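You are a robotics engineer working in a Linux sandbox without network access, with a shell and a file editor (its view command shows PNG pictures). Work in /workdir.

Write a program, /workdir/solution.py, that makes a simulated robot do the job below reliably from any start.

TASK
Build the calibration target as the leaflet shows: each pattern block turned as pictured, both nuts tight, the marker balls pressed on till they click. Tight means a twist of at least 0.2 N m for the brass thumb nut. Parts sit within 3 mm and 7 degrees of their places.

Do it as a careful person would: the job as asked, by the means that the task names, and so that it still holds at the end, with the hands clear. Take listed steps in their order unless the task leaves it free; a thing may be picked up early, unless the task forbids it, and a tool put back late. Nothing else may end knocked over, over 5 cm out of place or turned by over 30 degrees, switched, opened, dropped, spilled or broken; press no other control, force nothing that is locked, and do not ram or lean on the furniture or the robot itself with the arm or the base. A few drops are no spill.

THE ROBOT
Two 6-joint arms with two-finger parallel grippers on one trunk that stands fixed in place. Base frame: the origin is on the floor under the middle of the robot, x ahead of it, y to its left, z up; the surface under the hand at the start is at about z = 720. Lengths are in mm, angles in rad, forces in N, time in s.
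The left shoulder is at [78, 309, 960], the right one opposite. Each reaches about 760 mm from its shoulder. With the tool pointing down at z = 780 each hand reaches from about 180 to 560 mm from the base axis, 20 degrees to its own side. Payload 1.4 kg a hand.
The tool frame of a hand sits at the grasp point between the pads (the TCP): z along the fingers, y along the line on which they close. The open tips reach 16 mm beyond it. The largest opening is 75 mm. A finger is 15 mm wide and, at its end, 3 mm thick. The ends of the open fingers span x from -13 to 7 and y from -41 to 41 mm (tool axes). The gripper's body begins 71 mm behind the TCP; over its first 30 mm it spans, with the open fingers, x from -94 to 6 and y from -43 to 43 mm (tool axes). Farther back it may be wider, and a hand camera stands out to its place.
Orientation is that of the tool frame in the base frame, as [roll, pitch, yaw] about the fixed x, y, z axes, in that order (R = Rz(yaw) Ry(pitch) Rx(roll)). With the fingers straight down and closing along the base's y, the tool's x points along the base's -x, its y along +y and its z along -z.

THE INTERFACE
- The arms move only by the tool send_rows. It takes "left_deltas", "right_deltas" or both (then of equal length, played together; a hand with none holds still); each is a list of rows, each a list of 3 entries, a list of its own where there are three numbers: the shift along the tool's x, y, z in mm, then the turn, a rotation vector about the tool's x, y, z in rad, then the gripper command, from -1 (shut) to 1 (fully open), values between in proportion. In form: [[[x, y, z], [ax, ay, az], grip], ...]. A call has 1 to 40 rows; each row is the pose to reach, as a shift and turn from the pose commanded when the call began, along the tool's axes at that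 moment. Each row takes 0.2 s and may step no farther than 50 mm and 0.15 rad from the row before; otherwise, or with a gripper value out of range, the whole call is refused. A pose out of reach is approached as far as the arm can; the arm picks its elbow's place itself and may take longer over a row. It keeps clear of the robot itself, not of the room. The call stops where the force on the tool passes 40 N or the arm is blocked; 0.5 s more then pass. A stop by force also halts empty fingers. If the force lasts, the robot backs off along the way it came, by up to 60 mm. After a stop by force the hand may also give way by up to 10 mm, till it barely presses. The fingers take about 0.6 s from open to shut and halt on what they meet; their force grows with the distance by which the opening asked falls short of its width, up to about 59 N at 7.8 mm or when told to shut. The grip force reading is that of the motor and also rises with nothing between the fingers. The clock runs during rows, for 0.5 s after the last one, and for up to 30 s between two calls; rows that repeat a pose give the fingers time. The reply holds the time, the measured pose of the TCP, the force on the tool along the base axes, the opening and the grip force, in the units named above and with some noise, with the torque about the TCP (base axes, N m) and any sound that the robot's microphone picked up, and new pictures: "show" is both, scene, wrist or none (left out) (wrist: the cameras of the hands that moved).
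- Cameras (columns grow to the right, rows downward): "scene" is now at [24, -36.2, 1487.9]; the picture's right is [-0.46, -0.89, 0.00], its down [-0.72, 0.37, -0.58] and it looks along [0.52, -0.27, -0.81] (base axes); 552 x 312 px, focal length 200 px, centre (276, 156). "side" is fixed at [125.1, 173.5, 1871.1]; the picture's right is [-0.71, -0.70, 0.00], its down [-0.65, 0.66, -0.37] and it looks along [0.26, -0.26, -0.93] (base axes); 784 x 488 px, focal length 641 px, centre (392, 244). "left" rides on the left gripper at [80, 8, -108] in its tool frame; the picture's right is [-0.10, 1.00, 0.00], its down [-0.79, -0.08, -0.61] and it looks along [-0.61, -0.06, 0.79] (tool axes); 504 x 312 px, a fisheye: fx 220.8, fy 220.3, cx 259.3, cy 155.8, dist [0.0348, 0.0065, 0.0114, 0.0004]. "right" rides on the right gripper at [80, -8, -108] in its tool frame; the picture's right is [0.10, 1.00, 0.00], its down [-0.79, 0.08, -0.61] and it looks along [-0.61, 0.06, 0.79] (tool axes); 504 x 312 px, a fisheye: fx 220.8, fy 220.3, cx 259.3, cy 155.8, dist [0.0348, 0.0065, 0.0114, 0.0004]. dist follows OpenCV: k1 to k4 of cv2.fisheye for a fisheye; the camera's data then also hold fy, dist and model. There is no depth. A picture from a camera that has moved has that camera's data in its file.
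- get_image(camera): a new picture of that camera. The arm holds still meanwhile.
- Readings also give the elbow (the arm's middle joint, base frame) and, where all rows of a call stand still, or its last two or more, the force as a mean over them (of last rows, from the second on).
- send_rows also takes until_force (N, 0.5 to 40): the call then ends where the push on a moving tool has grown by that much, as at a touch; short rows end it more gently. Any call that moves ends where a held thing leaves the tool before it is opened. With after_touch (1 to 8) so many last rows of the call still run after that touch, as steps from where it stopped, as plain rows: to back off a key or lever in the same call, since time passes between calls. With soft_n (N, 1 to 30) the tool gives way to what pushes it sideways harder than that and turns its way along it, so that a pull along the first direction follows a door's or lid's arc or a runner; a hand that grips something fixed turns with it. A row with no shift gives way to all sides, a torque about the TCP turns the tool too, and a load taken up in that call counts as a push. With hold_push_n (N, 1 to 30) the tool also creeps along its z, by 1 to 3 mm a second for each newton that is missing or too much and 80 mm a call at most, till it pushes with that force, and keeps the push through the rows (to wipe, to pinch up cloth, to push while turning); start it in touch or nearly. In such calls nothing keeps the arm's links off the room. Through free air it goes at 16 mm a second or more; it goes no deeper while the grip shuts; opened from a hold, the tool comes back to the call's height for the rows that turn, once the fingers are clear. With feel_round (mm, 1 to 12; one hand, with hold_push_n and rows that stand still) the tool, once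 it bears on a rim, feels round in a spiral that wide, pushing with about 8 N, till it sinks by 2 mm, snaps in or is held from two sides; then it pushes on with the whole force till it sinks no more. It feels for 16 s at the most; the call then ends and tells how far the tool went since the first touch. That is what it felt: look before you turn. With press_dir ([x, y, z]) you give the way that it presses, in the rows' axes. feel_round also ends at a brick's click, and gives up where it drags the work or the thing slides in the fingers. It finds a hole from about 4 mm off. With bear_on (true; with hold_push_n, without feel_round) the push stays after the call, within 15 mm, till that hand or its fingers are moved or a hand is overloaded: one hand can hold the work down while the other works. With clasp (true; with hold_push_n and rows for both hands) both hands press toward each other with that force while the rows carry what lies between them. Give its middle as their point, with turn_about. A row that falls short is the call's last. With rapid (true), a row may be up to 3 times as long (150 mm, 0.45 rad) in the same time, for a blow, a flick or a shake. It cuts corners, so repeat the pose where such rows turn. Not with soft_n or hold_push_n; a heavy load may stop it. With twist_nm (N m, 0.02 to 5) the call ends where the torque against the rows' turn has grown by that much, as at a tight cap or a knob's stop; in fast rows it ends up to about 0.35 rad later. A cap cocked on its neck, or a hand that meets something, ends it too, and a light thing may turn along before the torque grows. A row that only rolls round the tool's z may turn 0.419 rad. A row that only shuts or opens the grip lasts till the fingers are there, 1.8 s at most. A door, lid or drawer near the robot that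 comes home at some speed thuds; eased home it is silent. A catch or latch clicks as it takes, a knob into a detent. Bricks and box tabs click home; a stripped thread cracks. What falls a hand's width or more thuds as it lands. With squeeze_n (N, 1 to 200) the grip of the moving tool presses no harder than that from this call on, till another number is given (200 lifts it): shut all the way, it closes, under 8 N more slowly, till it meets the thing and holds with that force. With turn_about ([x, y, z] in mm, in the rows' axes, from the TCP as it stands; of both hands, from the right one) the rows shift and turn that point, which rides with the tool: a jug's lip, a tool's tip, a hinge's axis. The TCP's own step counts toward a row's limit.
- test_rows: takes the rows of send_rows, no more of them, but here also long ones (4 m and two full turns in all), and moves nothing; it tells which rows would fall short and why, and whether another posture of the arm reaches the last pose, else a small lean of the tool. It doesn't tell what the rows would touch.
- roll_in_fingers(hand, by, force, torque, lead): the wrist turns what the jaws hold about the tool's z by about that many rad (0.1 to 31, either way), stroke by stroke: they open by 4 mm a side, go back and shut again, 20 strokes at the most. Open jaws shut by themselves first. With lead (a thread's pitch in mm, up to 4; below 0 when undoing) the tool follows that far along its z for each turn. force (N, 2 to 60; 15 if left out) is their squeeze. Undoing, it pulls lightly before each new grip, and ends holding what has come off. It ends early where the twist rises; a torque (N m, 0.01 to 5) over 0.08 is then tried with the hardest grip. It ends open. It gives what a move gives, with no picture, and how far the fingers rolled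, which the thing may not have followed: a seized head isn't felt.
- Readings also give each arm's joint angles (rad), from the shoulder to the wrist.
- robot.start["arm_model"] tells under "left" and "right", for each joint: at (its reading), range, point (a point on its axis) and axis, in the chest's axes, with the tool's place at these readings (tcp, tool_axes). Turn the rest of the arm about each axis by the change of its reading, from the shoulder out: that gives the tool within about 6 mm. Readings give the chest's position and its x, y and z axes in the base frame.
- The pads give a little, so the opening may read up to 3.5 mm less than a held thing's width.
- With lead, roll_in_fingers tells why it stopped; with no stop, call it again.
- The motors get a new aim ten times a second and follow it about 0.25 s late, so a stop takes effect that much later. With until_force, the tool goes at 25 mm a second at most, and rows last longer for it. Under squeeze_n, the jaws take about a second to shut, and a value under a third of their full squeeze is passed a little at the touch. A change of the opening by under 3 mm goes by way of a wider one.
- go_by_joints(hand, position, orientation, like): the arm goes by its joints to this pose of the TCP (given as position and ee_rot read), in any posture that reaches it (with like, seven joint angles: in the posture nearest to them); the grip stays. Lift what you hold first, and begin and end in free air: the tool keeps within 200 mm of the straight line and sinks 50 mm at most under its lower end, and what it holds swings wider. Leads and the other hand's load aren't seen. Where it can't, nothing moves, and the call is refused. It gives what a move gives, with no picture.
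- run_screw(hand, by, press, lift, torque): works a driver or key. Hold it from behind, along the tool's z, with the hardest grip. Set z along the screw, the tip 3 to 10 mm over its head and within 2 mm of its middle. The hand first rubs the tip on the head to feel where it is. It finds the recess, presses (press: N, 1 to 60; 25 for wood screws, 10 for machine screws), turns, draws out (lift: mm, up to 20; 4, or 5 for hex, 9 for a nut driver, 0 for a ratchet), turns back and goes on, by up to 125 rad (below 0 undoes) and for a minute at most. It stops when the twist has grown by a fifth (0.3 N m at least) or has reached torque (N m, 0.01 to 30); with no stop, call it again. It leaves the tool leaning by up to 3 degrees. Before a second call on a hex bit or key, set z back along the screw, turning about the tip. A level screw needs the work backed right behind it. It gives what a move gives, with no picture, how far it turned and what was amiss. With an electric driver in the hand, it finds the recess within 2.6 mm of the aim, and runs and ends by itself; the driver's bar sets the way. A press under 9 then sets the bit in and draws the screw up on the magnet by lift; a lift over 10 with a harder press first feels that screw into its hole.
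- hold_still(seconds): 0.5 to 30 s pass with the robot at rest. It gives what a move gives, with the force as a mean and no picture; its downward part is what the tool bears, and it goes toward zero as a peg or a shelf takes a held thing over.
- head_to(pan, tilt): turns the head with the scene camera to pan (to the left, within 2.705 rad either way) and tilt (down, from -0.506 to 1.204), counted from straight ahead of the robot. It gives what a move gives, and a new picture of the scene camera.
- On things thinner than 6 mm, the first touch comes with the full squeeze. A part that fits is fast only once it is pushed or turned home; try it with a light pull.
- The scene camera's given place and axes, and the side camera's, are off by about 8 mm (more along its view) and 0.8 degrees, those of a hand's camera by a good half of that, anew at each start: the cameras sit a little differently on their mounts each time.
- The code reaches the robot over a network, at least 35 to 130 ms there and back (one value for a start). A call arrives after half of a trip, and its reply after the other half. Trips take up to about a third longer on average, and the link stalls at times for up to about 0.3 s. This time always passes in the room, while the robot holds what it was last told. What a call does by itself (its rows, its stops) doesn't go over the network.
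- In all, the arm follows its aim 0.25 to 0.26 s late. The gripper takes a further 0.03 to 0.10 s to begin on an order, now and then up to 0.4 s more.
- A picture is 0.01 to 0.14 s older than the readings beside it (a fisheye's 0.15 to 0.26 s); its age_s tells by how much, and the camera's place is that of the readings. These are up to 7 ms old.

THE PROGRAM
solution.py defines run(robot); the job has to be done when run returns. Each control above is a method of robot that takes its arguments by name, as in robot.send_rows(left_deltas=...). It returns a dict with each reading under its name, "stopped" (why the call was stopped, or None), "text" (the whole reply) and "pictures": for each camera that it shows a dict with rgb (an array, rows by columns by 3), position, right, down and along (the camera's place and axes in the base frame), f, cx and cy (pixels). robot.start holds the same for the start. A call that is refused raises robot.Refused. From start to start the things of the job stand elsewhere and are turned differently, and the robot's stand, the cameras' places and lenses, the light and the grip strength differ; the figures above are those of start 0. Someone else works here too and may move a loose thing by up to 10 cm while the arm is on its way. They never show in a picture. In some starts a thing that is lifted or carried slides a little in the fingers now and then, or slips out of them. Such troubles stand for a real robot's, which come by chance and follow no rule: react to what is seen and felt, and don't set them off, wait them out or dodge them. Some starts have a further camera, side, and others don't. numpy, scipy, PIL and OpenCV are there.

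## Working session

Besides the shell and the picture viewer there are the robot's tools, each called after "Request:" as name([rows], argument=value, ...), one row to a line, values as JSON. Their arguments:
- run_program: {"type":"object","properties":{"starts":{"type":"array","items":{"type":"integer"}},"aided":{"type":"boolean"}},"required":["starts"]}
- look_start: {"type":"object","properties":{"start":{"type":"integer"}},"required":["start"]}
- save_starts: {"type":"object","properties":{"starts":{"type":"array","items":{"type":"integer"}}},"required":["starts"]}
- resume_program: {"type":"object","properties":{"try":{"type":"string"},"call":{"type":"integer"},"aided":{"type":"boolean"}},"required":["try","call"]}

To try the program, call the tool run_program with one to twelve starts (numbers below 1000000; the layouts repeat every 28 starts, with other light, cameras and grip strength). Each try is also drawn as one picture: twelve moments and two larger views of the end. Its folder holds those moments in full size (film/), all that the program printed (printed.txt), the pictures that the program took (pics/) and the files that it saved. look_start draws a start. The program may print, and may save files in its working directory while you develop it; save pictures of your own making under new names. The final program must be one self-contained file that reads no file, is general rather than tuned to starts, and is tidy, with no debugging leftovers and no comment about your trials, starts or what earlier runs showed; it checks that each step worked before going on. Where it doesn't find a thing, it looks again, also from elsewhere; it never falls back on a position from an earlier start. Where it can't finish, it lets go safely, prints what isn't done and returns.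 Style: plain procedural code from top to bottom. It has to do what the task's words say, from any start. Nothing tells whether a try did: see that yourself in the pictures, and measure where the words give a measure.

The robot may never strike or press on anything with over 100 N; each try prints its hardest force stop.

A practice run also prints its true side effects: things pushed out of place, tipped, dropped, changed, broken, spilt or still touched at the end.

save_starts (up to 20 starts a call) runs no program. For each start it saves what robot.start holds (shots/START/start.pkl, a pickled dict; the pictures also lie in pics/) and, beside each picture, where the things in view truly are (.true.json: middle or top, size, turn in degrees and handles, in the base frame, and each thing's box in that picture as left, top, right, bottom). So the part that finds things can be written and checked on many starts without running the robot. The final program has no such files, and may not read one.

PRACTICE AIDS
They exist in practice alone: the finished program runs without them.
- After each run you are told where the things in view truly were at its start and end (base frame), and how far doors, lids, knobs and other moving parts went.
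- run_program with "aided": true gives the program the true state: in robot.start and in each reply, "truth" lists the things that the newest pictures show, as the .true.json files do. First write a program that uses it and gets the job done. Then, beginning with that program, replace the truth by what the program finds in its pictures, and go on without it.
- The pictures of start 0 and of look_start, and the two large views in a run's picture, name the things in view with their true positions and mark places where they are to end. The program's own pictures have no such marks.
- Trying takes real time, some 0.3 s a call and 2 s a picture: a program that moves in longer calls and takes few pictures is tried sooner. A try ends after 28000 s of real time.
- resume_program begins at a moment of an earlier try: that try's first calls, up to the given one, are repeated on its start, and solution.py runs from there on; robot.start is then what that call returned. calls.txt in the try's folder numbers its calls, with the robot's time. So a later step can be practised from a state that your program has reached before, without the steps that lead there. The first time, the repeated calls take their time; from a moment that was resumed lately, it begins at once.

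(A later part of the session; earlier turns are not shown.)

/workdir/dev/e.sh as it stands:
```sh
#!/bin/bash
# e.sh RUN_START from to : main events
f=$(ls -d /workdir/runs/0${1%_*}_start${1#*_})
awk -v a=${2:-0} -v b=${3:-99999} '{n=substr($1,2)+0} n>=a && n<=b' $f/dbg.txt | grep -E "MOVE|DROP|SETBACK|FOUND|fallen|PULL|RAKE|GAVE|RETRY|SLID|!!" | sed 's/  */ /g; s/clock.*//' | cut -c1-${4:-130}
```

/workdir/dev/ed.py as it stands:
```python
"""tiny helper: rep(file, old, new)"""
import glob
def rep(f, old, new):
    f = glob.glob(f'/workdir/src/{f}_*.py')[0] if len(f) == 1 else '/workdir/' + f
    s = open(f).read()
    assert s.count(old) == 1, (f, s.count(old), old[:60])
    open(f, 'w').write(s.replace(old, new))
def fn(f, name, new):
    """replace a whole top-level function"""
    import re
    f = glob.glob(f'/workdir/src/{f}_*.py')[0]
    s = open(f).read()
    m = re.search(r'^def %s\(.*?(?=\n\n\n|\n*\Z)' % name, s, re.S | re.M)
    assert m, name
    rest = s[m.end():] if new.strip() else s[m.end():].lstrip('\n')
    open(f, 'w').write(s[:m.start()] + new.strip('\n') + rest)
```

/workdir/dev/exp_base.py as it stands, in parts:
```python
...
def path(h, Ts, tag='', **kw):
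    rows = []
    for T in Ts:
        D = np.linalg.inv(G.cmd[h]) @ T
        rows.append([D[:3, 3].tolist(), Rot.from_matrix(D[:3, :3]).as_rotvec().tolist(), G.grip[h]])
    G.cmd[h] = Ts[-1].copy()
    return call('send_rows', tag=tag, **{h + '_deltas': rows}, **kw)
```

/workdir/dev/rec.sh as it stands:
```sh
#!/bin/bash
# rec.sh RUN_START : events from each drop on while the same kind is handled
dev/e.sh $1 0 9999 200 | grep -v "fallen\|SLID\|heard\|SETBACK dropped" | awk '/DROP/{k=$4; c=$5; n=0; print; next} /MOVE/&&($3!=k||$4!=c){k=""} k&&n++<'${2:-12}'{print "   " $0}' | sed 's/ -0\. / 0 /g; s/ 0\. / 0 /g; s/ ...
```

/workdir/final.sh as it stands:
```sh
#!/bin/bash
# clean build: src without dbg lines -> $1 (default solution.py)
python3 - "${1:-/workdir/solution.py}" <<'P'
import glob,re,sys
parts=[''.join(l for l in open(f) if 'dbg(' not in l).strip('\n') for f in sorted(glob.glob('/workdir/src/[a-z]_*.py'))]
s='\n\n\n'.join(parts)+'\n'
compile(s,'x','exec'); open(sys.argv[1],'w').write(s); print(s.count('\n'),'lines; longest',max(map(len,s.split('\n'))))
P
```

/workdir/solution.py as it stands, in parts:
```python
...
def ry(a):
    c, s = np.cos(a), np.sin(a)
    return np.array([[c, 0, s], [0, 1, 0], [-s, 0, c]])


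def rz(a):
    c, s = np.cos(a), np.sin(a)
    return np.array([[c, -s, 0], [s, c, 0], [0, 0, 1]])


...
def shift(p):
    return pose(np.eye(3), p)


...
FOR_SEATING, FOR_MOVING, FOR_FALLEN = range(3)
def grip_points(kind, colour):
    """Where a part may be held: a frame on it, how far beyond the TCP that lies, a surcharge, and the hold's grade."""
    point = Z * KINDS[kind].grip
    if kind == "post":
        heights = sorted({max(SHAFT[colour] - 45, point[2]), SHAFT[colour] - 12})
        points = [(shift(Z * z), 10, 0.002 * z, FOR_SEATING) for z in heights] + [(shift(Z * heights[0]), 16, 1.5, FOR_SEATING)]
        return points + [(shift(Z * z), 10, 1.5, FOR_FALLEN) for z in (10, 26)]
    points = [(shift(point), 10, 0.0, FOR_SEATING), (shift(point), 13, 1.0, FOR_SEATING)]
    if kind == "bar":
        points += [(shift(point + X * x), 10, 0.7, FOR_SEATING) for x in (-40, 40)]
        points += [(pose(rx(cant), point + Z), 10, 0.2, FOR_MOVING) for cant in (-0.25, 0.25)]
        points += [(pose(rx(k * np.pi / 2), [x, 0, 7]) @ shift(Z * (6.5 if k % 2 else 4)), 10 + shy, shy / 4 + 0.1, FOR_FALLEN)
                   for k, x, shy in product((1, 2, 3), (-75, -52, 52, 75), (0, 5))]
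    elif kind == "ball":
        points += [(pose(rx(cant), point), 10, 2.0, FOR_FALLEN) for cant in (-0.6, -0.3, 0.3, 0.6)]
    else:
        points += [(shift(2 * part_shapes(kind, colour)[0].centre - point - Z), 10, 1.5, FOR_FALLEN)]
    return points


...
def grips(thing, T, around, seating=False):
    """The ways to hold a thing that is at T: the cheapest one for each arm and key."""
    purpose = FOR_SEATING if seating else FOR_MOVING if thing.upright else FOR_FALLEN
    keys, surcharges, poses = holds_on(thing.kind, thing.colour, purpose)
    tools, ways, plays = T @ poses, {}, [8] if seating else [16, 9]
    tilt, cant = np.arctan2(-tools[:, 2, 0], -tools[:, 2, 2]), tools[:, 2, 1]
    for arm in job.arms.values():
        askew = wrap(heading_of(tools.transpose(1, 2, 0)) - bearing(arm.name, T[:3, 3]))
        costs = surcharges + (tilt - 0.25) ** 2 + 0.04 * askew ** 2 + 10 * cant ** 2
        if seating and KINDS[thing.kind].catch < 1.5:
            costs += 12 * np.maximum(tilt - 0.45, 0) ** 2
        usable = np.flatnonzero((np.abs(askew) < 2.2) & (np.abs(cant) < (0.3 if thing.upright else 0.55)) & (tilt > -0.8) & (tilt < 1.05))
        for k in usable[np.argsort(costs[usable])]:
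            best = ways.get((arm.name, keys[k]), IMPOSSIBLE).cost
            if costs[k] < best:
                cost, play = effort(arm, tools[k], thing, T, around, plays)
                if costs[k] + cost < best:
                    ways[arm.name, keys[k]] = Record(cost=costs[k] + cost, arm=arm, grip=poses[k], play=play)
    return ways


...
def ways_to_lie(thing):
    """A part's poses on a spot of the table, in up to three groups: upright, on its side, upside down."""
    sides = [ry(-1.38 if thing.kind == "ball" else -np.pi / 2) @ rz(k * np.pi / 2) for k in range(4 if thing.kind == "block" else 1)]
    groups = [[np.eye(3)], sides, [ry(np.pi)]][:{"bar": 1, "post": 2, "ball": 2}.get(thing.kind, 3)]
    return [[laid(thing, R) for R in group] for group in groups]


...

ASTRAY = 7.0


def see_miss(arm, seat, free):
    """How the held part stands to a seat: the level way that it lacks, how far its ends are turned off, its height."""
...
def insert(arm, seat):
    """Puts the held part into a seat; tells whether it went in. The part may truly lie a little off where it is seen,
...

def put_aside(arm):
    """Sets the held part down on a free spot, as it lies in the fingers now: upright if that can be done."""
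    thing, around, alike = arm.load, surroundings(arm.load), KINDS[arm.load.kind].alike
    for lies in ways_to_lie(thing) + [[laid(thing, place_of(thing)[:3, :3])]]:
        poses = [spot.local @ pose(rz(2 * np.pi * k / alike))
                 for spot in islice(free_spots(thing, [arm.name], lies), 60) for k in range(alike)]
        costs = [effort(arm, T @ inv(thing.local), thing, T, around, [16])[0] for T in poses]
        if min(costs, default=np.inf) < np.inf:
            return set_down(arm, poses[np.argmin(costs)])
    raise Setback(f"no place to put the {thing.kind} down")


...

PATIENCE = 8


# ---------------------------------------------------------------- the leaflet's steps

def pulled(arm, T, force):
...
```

```bash
cd /workdir && dev/e.sh 37_232 30 260 150 | grep -v "fallen\|SLID"; echo; dev/e.sh 37_234 290 360 150 | grep -v "SLID"; echo; for s in 229 230 231 232 233 234; do dev/rec.sh 37_$s 10 | grep -v "FOUND" | cut -c1-80; done | head -90
```

```text
#36 MOVE bar white right 0.39 tilt 16 [450.3 -35.1 174.6] -> [ 360. -220.1 720. ] 
#46 !! stopped in row 2 (right hand): the held thing left the tool; the commanded pose is now the measured one
#47 SETBACK the right arm was stopped
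#55 FOUND bar [450.4 -35.5 720. 0. 0. 174.6] off 130.7
#55 MOVE bar white right 0.39 tilt 16 [450.4 -35.5 174.6] -> [285. -45.1 720. ] 
#71 MOVE block green right 0.39 tilt 16 [391.4 -69.2 119.9] -> [ 385. -245.1 720. ] 
#87 MOVE block white left 0.25 tilt 16 [393.2 69.9 98.4] -> [285. 104.9 720. ] 
#106 PULL [587.7 -40.4 720. 0. 0. 1.3] [425. -30. 720. 0. 0. 1.]
#120 MOVE bar white right 0.23 tilt 16 [ 284.6 -45.7 -179.7] -> [438.6 -32.8 735.8] 
#124 SETBACK the white bar has moved
#125 SETBACK no way to grip the bar
#132 FOUND bar [213. -5.7 720. 0. 0. -1. ] off 228.2
#132 MOVE bar white right 2.19 tilt 8 [213. -5.7 -1. ] -> [ 335. -195.1 720. ] 
#150 MOVE bar white right 0.22 tilt 16 [ 334.5 -196.4 -90.3] -> [437.8 -33.4 732.5] 
#173 MOVE nut brass right 0.27 tilt 25 [ 500.6 -240.8 0. ] -> [440.6 54.7 749.2] 
#183 !! stopped in row 16 (right hand): the held thing left the tool; the commanded pose is now the measured one
#184 SETBACK the right arm was stopped
#199 FOUND nut [ 485.8 -126.6 748.5 176.9 33.2 -0. ] off 221.8
#199 MOVE nut brass right 5.35 tilt 41 [ 485.8 -126.6 -0. ] -> [ 364.7 -378.2 732.4] 
#226 FOUND nut [ 368.7 -384.8 732.4 -47.9 -80.5 -47.9] off 455.2
#226 MOVE nut brass right 1.28 tilt 49 [ 368.7 -384.8 -47.9] -> [285. -95.1 720. ] 
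#250 FOUND nut [287. -89.2 720. 0. 0. -56.1] off 212.9
#250 MOVE nut brass left 0.15 tilt 16 [287. -89.2 -56.1] -> [442. 54. 748.6] 

#296 MOVE block purple left 0.33 tilt 16 [ 500.8 227.3 -145.6] -> [435. 230.6 720. ] 
#313 MOVE block purple left 0.17 tilt 16 [433.5 231.3 90.3] -> [386.7 -0.5 734.1] 
#325 !! stopped in row 9 (left hand): the held thing left the tool; the commanded pose is now the measured one
#326 SETBACK the left hand was stopped
#335 fallen block 2653/0 2559/1 1885/178 1838/179 1626/1 [387.2 -1.6 744.8]
#335 FOUND block [387.2 -1.7 734. 0. 0. 2.1] off 1.1
#335 MOVE block yellow right 0.3 tilt 25 [ 575.1 -158.6 -100.4] -> [389.8 -48.4 733.8] 
#360 MOVE level lime right 0.46 tilt 25 [ 514.3 -245.6 -0. ] -> [505.7 23.1 734.7] 

#67 !! DROP nut brass [ 434 -268 763 0 -0 -15 ]
   #82 MOVE nut brass right 0 tilt 16 [ 448 -229 -142.3] -> [ 435 -267 720 ] 
   #100 PULL [588 -92 720 0 0 1 ] [425 -60 720 0 0 0.5]
#194 !! DROP nut brass [ 362 -348 794 -0 0 9.9]
   #209 MOVE nut brass right 0 tilt 16 [ 320 -386 -106.7] -> [ 434 -153 745.8] 
#333 !! DROP block purple [ 383 -110 776 -0 0 0.3]
   #341 MOVE block purple right 0 tilt 17 [ 384 -133 -8.8] -> [ 387 -111 733.8] 
#380 !! DROP block yellow [ 484 -347 765 -0 0 -61.3]
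   #395 MOVE block yellow right 0 tilt 16 [ 543 -346 -62.2] -> [ 384 -159 731.9]
#430 !! DROP level lime [503 -93 774 -0 0 30.1]
   #438 MOVE level lime right 0 tilt 25 [ 511 -128 27.2] -> [506 -95 732.9] 
   #457 RETRY level [-0 -0 0 ]
#51 !! DROP bar white [415 2 754 0 1 120.6]
   #60 MOVE bar white right 0 tilt 33 [442 -11 -68.8] -> [285 0 720 ] 
#91 !! DROP block white [ 480 -258 757 -2 0 -166.9]
   #106 MOVE block white right 0 tilt 16 [ 483 -217 -179.7] -> [ 435 -324 720 ] 
#222 !! DROP nut brass [ 545 -224 759 0 0 2.9]
   #230 MOVE nut brass right 1 tilt 49 [ 543 -243 -0.6] -> [ 335 -374 720 ] 
   #253 MOVE nut brass right 0 tilt 16 [ 337 -381 101.4] -> [ 416 -122 747.3] 
#288 !! DROP block green [ 655 -248 773 3 1 146.6]
   #296 MOVE block green right 0 tilt 41 [ 655 -256 133.1] -> [ 485 -224 720 ] 
   #314 MOVE block green right 0 tilt 25 [ 487 -225 60 ] -> [379 60 734.1] 
#470 !! DROP level lime [ 437 -322 762 -0 0 0 ]
   #478 MOVE level lime right 0 tilt 25 [ 444 -338 10 ] -> [491 -65 733.3] 
#87 !! DROP bar white [284 63 860 0 0 0 ]
   #126 MOVE bar white right 0 tilt 17 [285 -60 179.9] -> [428 -65 733.7] 
#173 !! DROP nut brass [430 21 792 -0 0 44.3]
   #182 MOVE nut brass left 0 tilt 25 [ 453 -7 -116.9] -> [429 22 749.2] 
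   #203 MOVE nut brass right 0 tilt 16 [ 491 -315 0 ] -> [ 431 -151 749.5] 
#384 !! DROP level lime [ 478 -239 766 0 0 11.5]
   #399 MOVE level lime right 0 tilt 25 [ 453 -301 -94.6] -> [497 -95 730.7] 
#363 !! DROP block orange [386 -31 778 -0 0 -1.8]
   #378 MOVE block orange right 2 tilt -8 [277 24 -93.7] -> [ 435 -233 735.7] 
   #402 MOVE block orange right 1 tilt -25 [ 436 -234 -73.2] -> [ 435 -270 720 ]
   #426 MOVE block orange right 0 tilt 16 [ 440 -270 -0.5] -> [388 -35 731.7] 
#463 !! DROP block purple [ 486 -195 788 -9 7 -68.7]
   #478 MOVE block purple right 1 tilt 16 [ 481 -246 47.3] -> [ 435 -258 735.7] 
   #500 MOVE block purple right 1 tilt -25 [ 434 -258 126 ] -> [ 435 -270 720 ] 
   #524 MOVE block purple right 0 tilt 16 [ 437 -266 -31.9] -> [387 -81 732.7] 
#561 !! DROP block yellow [ 394 -126 781 0 0 -4 ]
   #576 MOVE block yellow right 1 tilt 49 [ 380 -199 53.5] -> [ 435 -270 720 ] 
   #599 MOVE block yellow right 0 tilt 16 [ 435 -268 -90.8] -> [ 385 -127 733 ] 
#638 !! DROP level lime [ 436 -369 764 0 0 -14.8]
   #646 MOVE level lime right 0 tilt 25 [ 429 -368 71.2] -> [506 -64 734.4] 
   #665 RETRY level [-0 -0 0 ]
#51 !! DROP block green [483 160 758 0 1 -48.4]
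   #59 MOVE block green left 0 tilt 33 [508 146 -57.8] -> [410 191 720 ] 
#87 !! DROP block purple [302 -9 764 0 -0 97 ]
   #103 MOVE block purple left 0 tilt 16 [335 23 112.8] -> [285 16 720 ] 
#243 !! DROP nut brass [471 36 779 -0 0 22.3]
   #259 MOVE nut brass right 2 tilt 33 [527 -31 125.5] -> [ 405 -250 732.4] 
   #285 MOVE nut brass right 1 tilt -25 [ 402 -250 87.2] -> [285 -58 720 ] 
   #309 MOVE nut brass left 0 tilt 16 [287 -59 0.1] -> [429 83 749.3] 
   #339 RAKE nut right 0 [ 783 -371 720 0 0 0 ] [-112 -41 0 ] [-0 1 0 -0 0 1.7]
   #352 MOVE nut brass right 1 tilt 49 [ 702 -412 0 ] -> [ 460 -333 720 ] 
#366 !! DROP nut brass [ 683 -397 749 0 1 1.9]
   #374 MOVE nut brass right 1 tilt 49 [ 696 -404 -16.4] -> [ 460 -333 720 ] 
   #392 MOVE nut brass right 0 tilt 16 [ 462 -333 -29.9] -> [424 -91 748.7] 
#620 !! DROP level lime [493 -35 774 -0 0 13.5]
   #628 MOVE level lime right 0 tilt 25 [488 -44 11.5] -> [494 -33 733.5] 
   #651 RETRY level [-0 -0 0 ]
#65 !! DROP block green [382 188 760 0 0 -16.9]
   #80 MOVE block green left 0 tilt 25 [336 175 -25 ] -> [460 280 720 ] 
   #96 PULL [535 48 720 0 0 -0.6] [425 45 720 0 0 -0.6]
#169 !! DROP nut brass [438 -46 787 -0 0 16.7]
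   #184 MOVE nut brass right 0 tilt 16 [472 -92 113.6] -> [439 -43 747.4] 
#374 !! DROP level lime [519 -27 772 0 0 26.8]
   #389 MOVE level lime right 0 tilt 25 [ 507 -133 -39.9] -> [506 19 732.3] 
```

```bash
cd /workdir && cat src/b_shapes.py src/d_vis.py; ./final.sh tmp/clean.py; python3 dev/check.py tmp/clean.py; awk 'length>125{print FILENAME": "FNR": "length}' tmp/clean.py
```

```text
# ---------------------------------------------------------------- shapes

COLOURS = {
    "table": (125, 128, 130), "plate": (125, 128, 130), "black": (28, 28, 30), "steel": (190, 190, 195),
    "white": (190, 192, 192), "green": (25, 110, 60), "orange": (185, 90, 30), "purple": (115, 70, 165),
    "yellow": (175, 145, 25), "brass": (140, 105, 30), "lime": (125, 165, 35), "wood": (150, 110, 65),
    "red": (140, 30, 30), "blue": (30, 65, 145), "pearl": (175, 177, 177),
}
NAMES = list(COLOURS)
PALETTE = np.array(list(COLOURS.values()), float)
DRUM = np.array([rz(k * np.pi / 6) @ [1, 0, z] for k in range(12) for z in (-1, 1)]) / 2


def shape(kind, colour, centre, corners, **more):
    return Record(kind=kind, colour=NAMES.index(colour), centre=np.array(centre, float), corners=corners,
                  half=corners.max(0), radius=norm(corners).max(), **more)


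def solid(colour, corners):
    """The convex body with these corners."""
    corners = np.array(corners, float)
    centre = (corners.min(0) + corners.max(0)) / 2
    corners -= centre
    planes = np.unique(ConvexHull(corners).equations.round(7), axis=0)
    touch = (np.abs(corners @ planes[:, :3].T + planes[:, 3]) < 1e-3).astype(int)
    lines = corners[np.argwhere(np.triu(touch @ touch.T >= 2, 1))]
    if np.ptp(corners[:, 2]) < 1:
        lines = lines[lines[:, :, 2].min(1) > 0]
    return shape("solid", colour, centre, corners, planes=planes, lines=lines)


def box(colour, x, y, low, high, length, width):
    return solid(colour, list(product((x - length / 2, x + length / 2), (y - width / 2, y + width / 2), (low, high))))


def tube(colour, x, y, low, high, outer, inner=0.0):
    return shape("tube", colour, (x, y, (low + high) / 2), DRUM * [outer, outer, high - low], bore=inner / 2)


def sphere(colour, x, y, z, diameter):
    return shape("sphere", colour, (x, y, z), DRUM * diameter)


def corners_of(shapes):
    return np.concatenate([part.centre + part.corners for part in shapes])


def moved_shapes(shapes, by):
    return [Record(**{**vars(part), "centre": part.centre + by}) for part in shapes]


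def hit(part, eye, d):
    """Distance along each ray to a shape; inf for a miss."""
    o, h = eye - part.centre, part.half
    if part.kind == "sphere":
        b = d @ o
        q = b * b - o @ o + h[0] ** 2
        return np.where((q > 0) & (b < 0), -b - np.sqrt(np.abs(q)), np.inf)
    if part.kind == "solid":
        rate = d @ part.planes[:, :3].T + 1e-12
        t = -(part.planes[:, :3] @ o + part.planes[:, 3]) / rate
        near, far = np.where(rate < 0, t, -np.inf).max(1), np.where(rate > 0, t, np.inf).min(1)
        return np.where((near < far) & (near > 0), near, np.inf)
    flat, rise = d[:, 0] ** 2 + d[:, 1] ** 2 + 1e-12, d[:, 2] + 1e-12
    middle = -(d[:, :2] @ o[:2]) / flat
    q = middle ** 2 - (o[:2] @ o[:2] - h[0] ** 2) / flat
    near = np.maximum(middle - np.sqrt(np.abs(q)), -o[2] / rise - h[2] / np.abs(rise))
    far = np.minimum(middle + np.sqrt(np.abs(q)), -o[2] / rise + h[2] / np.abs(rise))
    bore = np.sqrt(np.maximum(q - (h[0] ** 2 - part.bore ** 2) / flat, 0))
    near = np.where(np.abs(near - middle) < bore, middle + bore, near)
    return np.where((q > 0) & (near < far) & (near > 0), near, np.inf)


def cast(camera, bodies, d):
    """Distance, colour and body that each of a camera's rays meets first. Bodies are pairs of pose and shapes."""
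    depth, colour, owner = np.full(len(d), np.inf), np.zeros(len(d), int), np.full(len(d), -1)
    for n, (T, shapes) in enumerate(bodies):
        local = inv(T) @ camera
        eye, ways = local[:3, 3], d @ local[:3, :3].T
        for part in shapes:
            to = part.centre - eye
            clear = to @ to - part.radius ** 2
            near = np.flatnonzero(ways @ to > np.sqrt(clear)) if clear > 0 else np.arange(len(d))
            if len(near):
                t = hit(part, eye, ways[near])
                first = t < depth[near]
                depth[near[first]], colour[near[first]], owner[near[first]] = t[first], part.colour, n
    return depth, colour, owner


def shape_edges(part, eye, focal):
    """Points about two pixels apart along a shape's edges and outlines, with their tangents."""
    o, h = eye - part.centre, part.half
    step = 2.0 * norm(o) / focal
    lines, circles = [], []
    if part.kind == "solid":
        lines = part.lines
    elif part.kind == "tube":
        circles = [(Z * z, X, Y, r) for z in (-h[2], h[2]) for r in (h[0], part.bore) if r > 0]
        spread = np.arccos(min(1.0, h[0] / max(np.hypot(o[0], o[1]), 1e-6)))
        rims = [rz(np.arctan2(o[1], o[0]) + s * spread) @ X * h[0] for s in (-1, 1)]
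        lines = [(p - Z * h[2], p + Z * h[2]) for p in rims]
    else:
        u = np.cross(o, [0.01, 0.02, 1.0])
        v = np.cross(o, u)
        share = h[0] ** 2 / (o @ o)
        circles = [(o * share, u / norm(u), v / norm(v), h[0] * np.sqrt(max(1 - share, 0)))]
    points, tangents = [], []
    for a, b in lines:
        length = np.sqrt((b - a) @ (b - a))
        n = int(length / step)
        points.append((a + b) / 2 + (np.arange(n) - (n - 1) / 2)[:, None] * (b - a) * (step / length))
        tangents.append(np.ones((n, 1)) * (b - a) / length)
    for middle, u, v, r in circles:
        n = max(8, int(2 * np.pi * r / step))
        a = np.arange(n)[:, None] * (2 * np.pi / n)
        points.append(middle + r * (np.cos(a) * u + np.sin(a) * v))
        tangents.append(np.cos(a) * v - np.sin(a) * u)
    return part.centre + np.concatenate(points), np.concatenate(tangents)


# ---------------------------------------------------------------- fitting shapes to pictures

def project(view, P):
    """Pixels of points that are given in the camera's frame."""
    x, y, z = P[..., 0], P[..., 1], P[..., 2]
    if view.dist is None:
        s = 1 / np.maximum(z, 1e-3)
    else:
        r = np.maximum(np.hypot(x, y), 1e-9)
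        a = np.minimum(np.arctan2(r, z), 1.5)
        k, b = view.dist, a * a
        s = a * (1 + b * (k[0] + b * (k[1] + b * (k[2] + b * k[3])))) / r
    return view.centre + view.focal * np.stack([x * s, y * s], -1)


def rays(view, uv):
    """Unit rays through pixels, in the camera's frame."""
    flat = (np.asarray(uv, float) - view.centre) / view.focal
    r = np.maximum(norm(flat), 1e-9)
    if view.dist is None:
        a = np.arctan(r)
    else:
        g = np.linspace(0, 1.5, 600)
        a = np.interp(r, g * np.polyval(np.r_[view.dist[::-1], 1], g * g), g)
    return np.concatenate([flat * (np.sin(a) / r)[..., None], np.cos(a)[..., None]], -1)


def sample(image, uv):
    flat = uv.reshape(-1, 2).astype(np.float32)
    n = len(flat)
    flat = np.concatenate([flat, np.zeros((-n % 512 + 512, 2), np.float32)]).reshape(-1, 512, 2)
    out = cv2.remap(image, flat, None, cv2.INTER_LINEAR, borderMode=cv2.BORDER_REPLICATE)
    return out.reshape((-1,) + image.shape[2:])[:n].reshape(uv.shape[:-1] + image.shape[2:])


def make_view(picture):
    """A picture with its colours balanced on the grey table, and the mask of its usable pixels."""
    axes = Rotation.from_matrix(np.array([picture["right"], picture["down"], picture["along"]]).T)
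    view = Record(pose=pose(axes.as_matrix(), picture["position"]), dist=picture.get("dist"), fingers=[], unhidden=None,
                  centre=np.array([picture["cx"], picture["cy"]]) - 0.5,
                  focal=np.array([picture["f"], picture.get("fy", picture["f"])]))
    rgb = np.asarray(picture["rgb"], np.float32)
    rows, columns = np.indices(rgb.shape[:2])
    free = (rows > 2) & (rows < rgb.shape[0] - 3) & (columns > 2) & (columns < rgb.shape[1] - 3)
    if view.dist is not None:
        across, down = (columns - view.centre[0]) / view.focal[0], (rows - view.centre[1]) / view.focal[1]
        free &= (np.hypot(across, down) < 1.18) & ((down < 0.21) | (np.abs(across) > 0.78))
    view.free = free.astype(np.float32)
    spots = np.array(list(product(range(280, 660, 10), range(-450, 460, 10), [TABLE])))
    uv = project(view, apply(inv(view.pose), spots))
    greys = sample(rgb, uv[sample(view.free, uv) > 0.99])
    greys = greys if len(greys) > 50 else rgb[free]
    greys = greys[greys.sum(1) > 0.55 * np.percentile(greys.sum(1), 75)]
    view.image = cv2.GaussianBlur(rgb * (PALETTE[0] / np.median(greys, 0)).astype(np.float32), (0, 0), 0.6)
    return view


def fingers_in(view):
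    return [(view.pose @ T, shapes) for T, shapes in view.fingers]


def visible_edges(view, T, shapes, others):
    """The edge points of a body that show in a view: places, image normals and the colours on both sides."""
    local = inv(view.pose) @ T
    eye = inv(local)[:3, 3]
    P, tangent = (np.concatenate(a) for a in zip(*[shape_edges(part, eye, view.focal[0]) for part in shapes]))
    uv = project(view, apply(local, P))
    keep = sample(view.free, uv) > 0.99
    P, tangent, uv = P[keep], tangent[keep], uv[keep]
    along = project(view, apply(local, P + 0.05 * tangent)) - uv
    normal = along[:, ::-1] * [1, -1] / np.maximum(norm(along), 1e-9)[:, None]
    probes = rays(view, (uv + np.array([-1.6, -0.15, 0.15, 1.6])[:, None, None] * normal).reshape(-1, 2))
    depth, colour, owner = (a.reshape(4, -1) for a in cast(view.pose, [(T, shapes)] + others + fingers_in(view), probes))
    keep = (colour[0] == colour[1]) & (colour[2] == colour[3]) & (colour[1] != colour[2]) \
        & (colour[1:3].max(0, initial=0) > 1) & (depth[1:3].min(0, initial=np.inf) > norm(P - eye) - 3)
    return Record(P=P[keep], normal=normal[keep], behind=colour[1, keep], ahead=colour[2, keep],
                  outward=1.0 * (owner[1, keep] == 0) - (owner[2, keep] == 0))


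def find_edges(view, uv, edges, reach):
    """Offset along each normal to the best matching colour step, and how far that step can be trusted."""
    t = np.arange(-reach - 1.0, reach + 1.01, 0.5)
    profile = sample(view.image, uv[:, None] + t[:, None] * edges.normal[:, None])
    change = PALETTE[edges.ahead] - PALETTE[edges.behind]
    axis = change - 0.75 * change.mean(1, keepdims=True)
    level = np.einsum("ntc,nc->nt", profile, axis / np.sum(axis * change, 1, keepdims=True))
    slope = level[:, 4:] - level[:, :-4] + level[:, 3:-1] - level[:, 1:-3]
    t = t[2:-2]
    peak = (slope[:, 1:-1] >= slope[:, :-2]) & (slope[:, 1:-1] > slope[:, 2:])
    score = np.where(peak, slope[:, 1:-1], 0) * (1 - 0.5 * (t[1:-1] / reach) ** 2)
    k, n = score.argmax(1) + 1, np.arange(len(uv))
    a, b, c = slope[n, k - 1], slope[n, k], slope[n, k + 1]
    offset = t[k] + 0.25 * np.clip((a - c) / np.minimum(a - 2 * b + c, -1e-9), -1, 1)
    return offset, np.where(score.max(1) > 0, np.clip((b - 0.08) / 0.3, 0, 1), 0)


def measure_edges(view, T, shapes, others, reach):
    """For each edge point: its motion in the picture per twist of the body, its offset there, the trust in that,
    and how much it tells; pale things hardly stand out from the grey table."""
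    edges = visible_edges(view, T, shapes, others)
    if not len(edges.P):
        return np.zeros((0, 7)), np.zeros(0), np.zeros(0), np.zeros(0)
    local = inv(view.pose) @ T
    Q = apply(local, edges.P)
    uv = project(view, Q)
    g = np.stack([np.sum((project(view, Q + 0.01 * local[:3, k]) - uv) * edges.normal, 1) for k in range(3)], 1) / 0.01
    telling = np.where((PALETTE[edges.ahead].min(1) > 100) & (PALETTE[edges.behind].min(1) > 100), 0.4, 1.0)
    return (np.c_[g, np.cross(edges.P, g), edges.outward], *find_edges(view, uv, edges, reach), telling)


def fit_body(views, prior, shapes, others, spread, reaches=(8, 5, 3, 2, 2), start=None):
    """Fits a body's pose to the edges in the views; spread is the prior pose's covariance, in the body's frame."""
    T, stiff = prior if start is None else start, block_diag(np.linalg.inv(spread), 1 / 0.4 ** 2)
    for reach in reaches:
        measures = [measure_edges(view, T, shapes, others, reach) for view in views]
        J, offset, trust, telling = (np.concatenate(a) for a in zip(*measures))
        if len(J) < 6:
            return Record(pose=T, info=np.zeros((6, 6)), share=0.0, count=0, sought=0)
        back, step = np.r_[untwist(inv(T) @ prior), 0], np.zeros(7)
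        for scale in (reach, reach / 2, reach / 3, reach / 4):
            weight = trust / (1 + ((offset - J @ step) / scale) ** 2) ** 2 / (0.3 * reach) ** 2
            info = J.T @ (J * weight[:, None])
            step = np.linalg.solve(info + stiff, J.T @ (weight * offset) + stiff @ back)
        T = T @ twist(step[:6])
    good = (trust > 0.2) & (np.abs(offset - J @ step) < 0.8)
    return Record(pose=T, info=info[:6, :6], share=np.average(good, weights=telling), count=good.sum(), sought=len(J))


def likely_starts(view, T, shapes, others, span, count):
    """Poses, up to span pixels from T in the picture, at which the body's edges match best."""
    edges = visible_edges(view, T, shapes, others)
    if len(edges.P) < 6:
        return [T]
    some = slice(None, None, len(edges.P) // 300 + 1)
    change = (PALETTE[edges.ahead] - PALETTE[edges.behind])[some]
    axis = change - 0.75 * change.mean(1, keepdims=True)
    axis /= np.sum(axis * change, 1, keepdims=True)
    soft = cv2.GaussianBlur(view.image, (0, 0), 1.3)
    Q, normal = apply(inv(view.pose) @ T, edges.P[some]), edges.normal[some]
    across = np.cross(Y, Q.mean(0))
    down = np.cross(Q.mean(0), across)
    steps = np.arange(-(span // 3), span // 3 + 1) * 3 / view.focal[0]
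    turns = Rotation.from_rotvec([a * across / norm(across) + b * down / norm(down)
                                  for a, b in product(steps, steps)]).as_matrix()
    uv = project(view, Q @ turns.transpose(0, 2, 1))
    rise = np.sum((sample(soft, uv + 2 * normal) - sample(soft, uv - 2 * normal)) * axis, -1)
    score = np.clip(rise, -0.5, 0.5).mean(1).reshape(len(steps), -1).astype(np.float32)
    peaks = np.flatnonzero(score >= cv2.dilate(score, np.ones((3, 3))))
    best = peaks[np.argsort(-score.ravel()[peaks])[:count]]
    return [view.pose @ pose(turns[k]) @ inv(view.pose) @ T for k in best]


2175 lines; longest 138
unused ['finger_shapes']
attributes never set {'default_rng', 'choice', 'uniform'}
tmp/clean.py: 915: 128
tmp/clean.py: 975: 127
tmp/clean.py: 1161: 128
tmp/clean.py: 1167: 127
tmp/clean.py: 1236: 138
tmp/clean.py: 1270: 133
tmp/clean.py: 1676: 126
```

```bash
cd /workdir && export OMP_NUM_THREADS=1 OPENBLAS_NUM_THREADS=1 && python3 - <<'E'
import sys; sys.path.insert(0,'dev')
from ed import *
rep('j','''ASTRAY = 7.0


def see_miss''','''# ---------------------------------------------------------------- seating a part

ASTRAY = 7.0  # a part so far beside its seat isn't pressed


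def see_miss''')
rep('j','''

PATIENCE = 8

''','''
''')
rep('j','''def put_aside(arm):''','''# ---------------------------------------------------------------- moves and setbacks

PATIENCE = 8  # setbacks in one step


def put_aside(arm):''')
rep('h','''        usable = np.flatnonzero((np.abs(askew) < 2.2) & (np.abs(cant) < (0.3 if thing.upright else 0.55)) & (tilt > -0.8) & (tilt < 1.05))
''','''        level = np.abs(cant) < (0.3 if thing.upright else 0.55)
        usable = np.flatnonzero(level & (np.abs(askew) < 2.2) & (tilt > -0.8) & (tilt < 1.05))
''')
rep('h','''    sides = [ry(-1.38 if thing.kind == "ball" else -np.pi / 2) @ rz(k * np.pi / 2) for k in range(4 if thing.kind == "block" else 1)]
''','''    toppled = ry(-1.38 if thing.kind == "ball" else -np.pi / 2)
    sides = [toppled @ rz(k * np.pi / 2) for k in range(4 if thing.kind == "block" else 1)]
''')
rep('h','''        points = [(shift(Z * z), 10, 0.002 * z, FOR_SEATING) for z in heights] + [(shift(Z * heights[0]), 16, 1.5, FOR_SEATING)]
''','''        points = [(shift(Z * z), 10, 0.002 * z, FOR_SEATING) for z in heights]
        points += [(shift(Z * heights[0]), 16, 1.5, FOR_SEATING)]
''')
E
./final.sh; python3 dev/check.py; awk 'length>120{print FNR": "$0}' solution.py; grep -n -B3 -A3 "the leaflet's steps" solution.py
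```

```text
2182 lines; longest 128
unused ['finger_shapes']
attributes never set {'choice', 'uniform', 'default_rng'}
354:         return [tube(colour, 0, 0, 4.3, 14.5, 24.8), tube(colour, 0, 0, 0, 4.3, 14), tube("black", 0, 0, -0.02, 14.52, 6.6)]
358:         return [tube(colour, 0, 0, 0, SHAFT[colour], 11.4), tube("plate", 0, 0, SHAFT[colour], SHAFT[colour] + PIN, 4.5)]
456:     depth, colour, owner = (a.reshape(4, -1) for a in cast(view.pose, [(T, shapes)] + others + fingers_in(view), probes))
847:     view.unhidden = view.free * (1 - cv2.resize(cv2.dilate(hidden.astype(np.float32), np.ones((3, 3))), (columns, rows)))
904:     showing = [view for view in views if sample(unhidden(view), project(view, apply(inv(view.pose), [T[:3, 3]])))[0] > 0.9]
915:         if fits and np.mean([fit.share for fit in fits]) > 0.55 and all(headroom(taken, fit.pose, [Z * 8]) > 0 for fit in fits):
970:     u, v = np.moveaxis(np.clip(project(clue.view, Q).round().astype(int), 0, np.array(clue.depth.shape[::-1]) - 1), -1, 0)
975:     """Poses of its middle, near a place, in which a body explains the views' colours, by a random search that narrows down."""
980:         sides = [(np.einsum("nij,ni->nj", R, clue.view.pose[:3, 3] - p) @ DIRECTIONS[:, :, 2].T).argmax(1) for clue in clues]
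981:         return sum(areas[k] * gain_at(clue, (points[k] - middle) @ R.transpose(0, 2, 1) + p[:, None], colours[k]).mean(1)
1023:         seen = fit_body([view], T, thing.shapes[:1], bodies_but(thing), np.diag([1.5] * 3 + [0.002] * 3) ** 2, (3, 2)).pose
1168:         points += [(pose(rx(k * np.pi / 2), [x, 0, 7]) @ shift(Z * (6.5 if k % 2 else 4)), 10 + shy, shy / 4 + 0.1, FOR_FALLEN)
1216:     cost, play = min((cost + crowding(around, tool, kind.width + play) + 0.08 * (plays[0] - play), play) for play in plays)
1579:         clear = (T for T in tools if strain(arm, T) < 3 and headroom(heights, T, np.r_[finger_cloud(75), HAND_CLOUD]) > 30)
1679:     rivals = [see_part(view, thing, fit.pose @ change, SEATED) for change in LOOK_ALIKES.get(thing.kind, []) if thing.upright]
1682:     must(best is fit and norm((fit.pose - T)[:3, 3]) < 25, f"the {thing.colour} {thing.kind} lies otherwise than thought")
1765:     home_in(arm, see_waiting(look_round(arm), thing) @ grip, lambda view: see_between_fingers(view, thing, SEATED) @ grip)
2118:     """Runs a nut down with a light grip, stroke by stroke, and tries after each whether a hard grip meets resistance."""
2133:         back = turn_hand(arm, seat, (heading, first), (18, 18), 0.135) + turn_hand(arm, seat, (first, first), (18, 7), 1)
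2175:         print("not done:", ", ".join(f"{seat.colour} {seat.kind}" for seat in job.seats if not seat.done) or "everything")
1998-    raise Setback("too many setbacks")
1999-
2000-
2001:# ---------------------------------------------------------------- the leaflet's steps
2002-
2003-def pulled(arm, T, force):
2004-    """The pose to command so that the soft arm, at T, pulls with a force."""
```

```bash
cd /workdir && cp solution.py tmp/clean_038.py && cp -r src tmp/src_038
```

```text
(no output)
```

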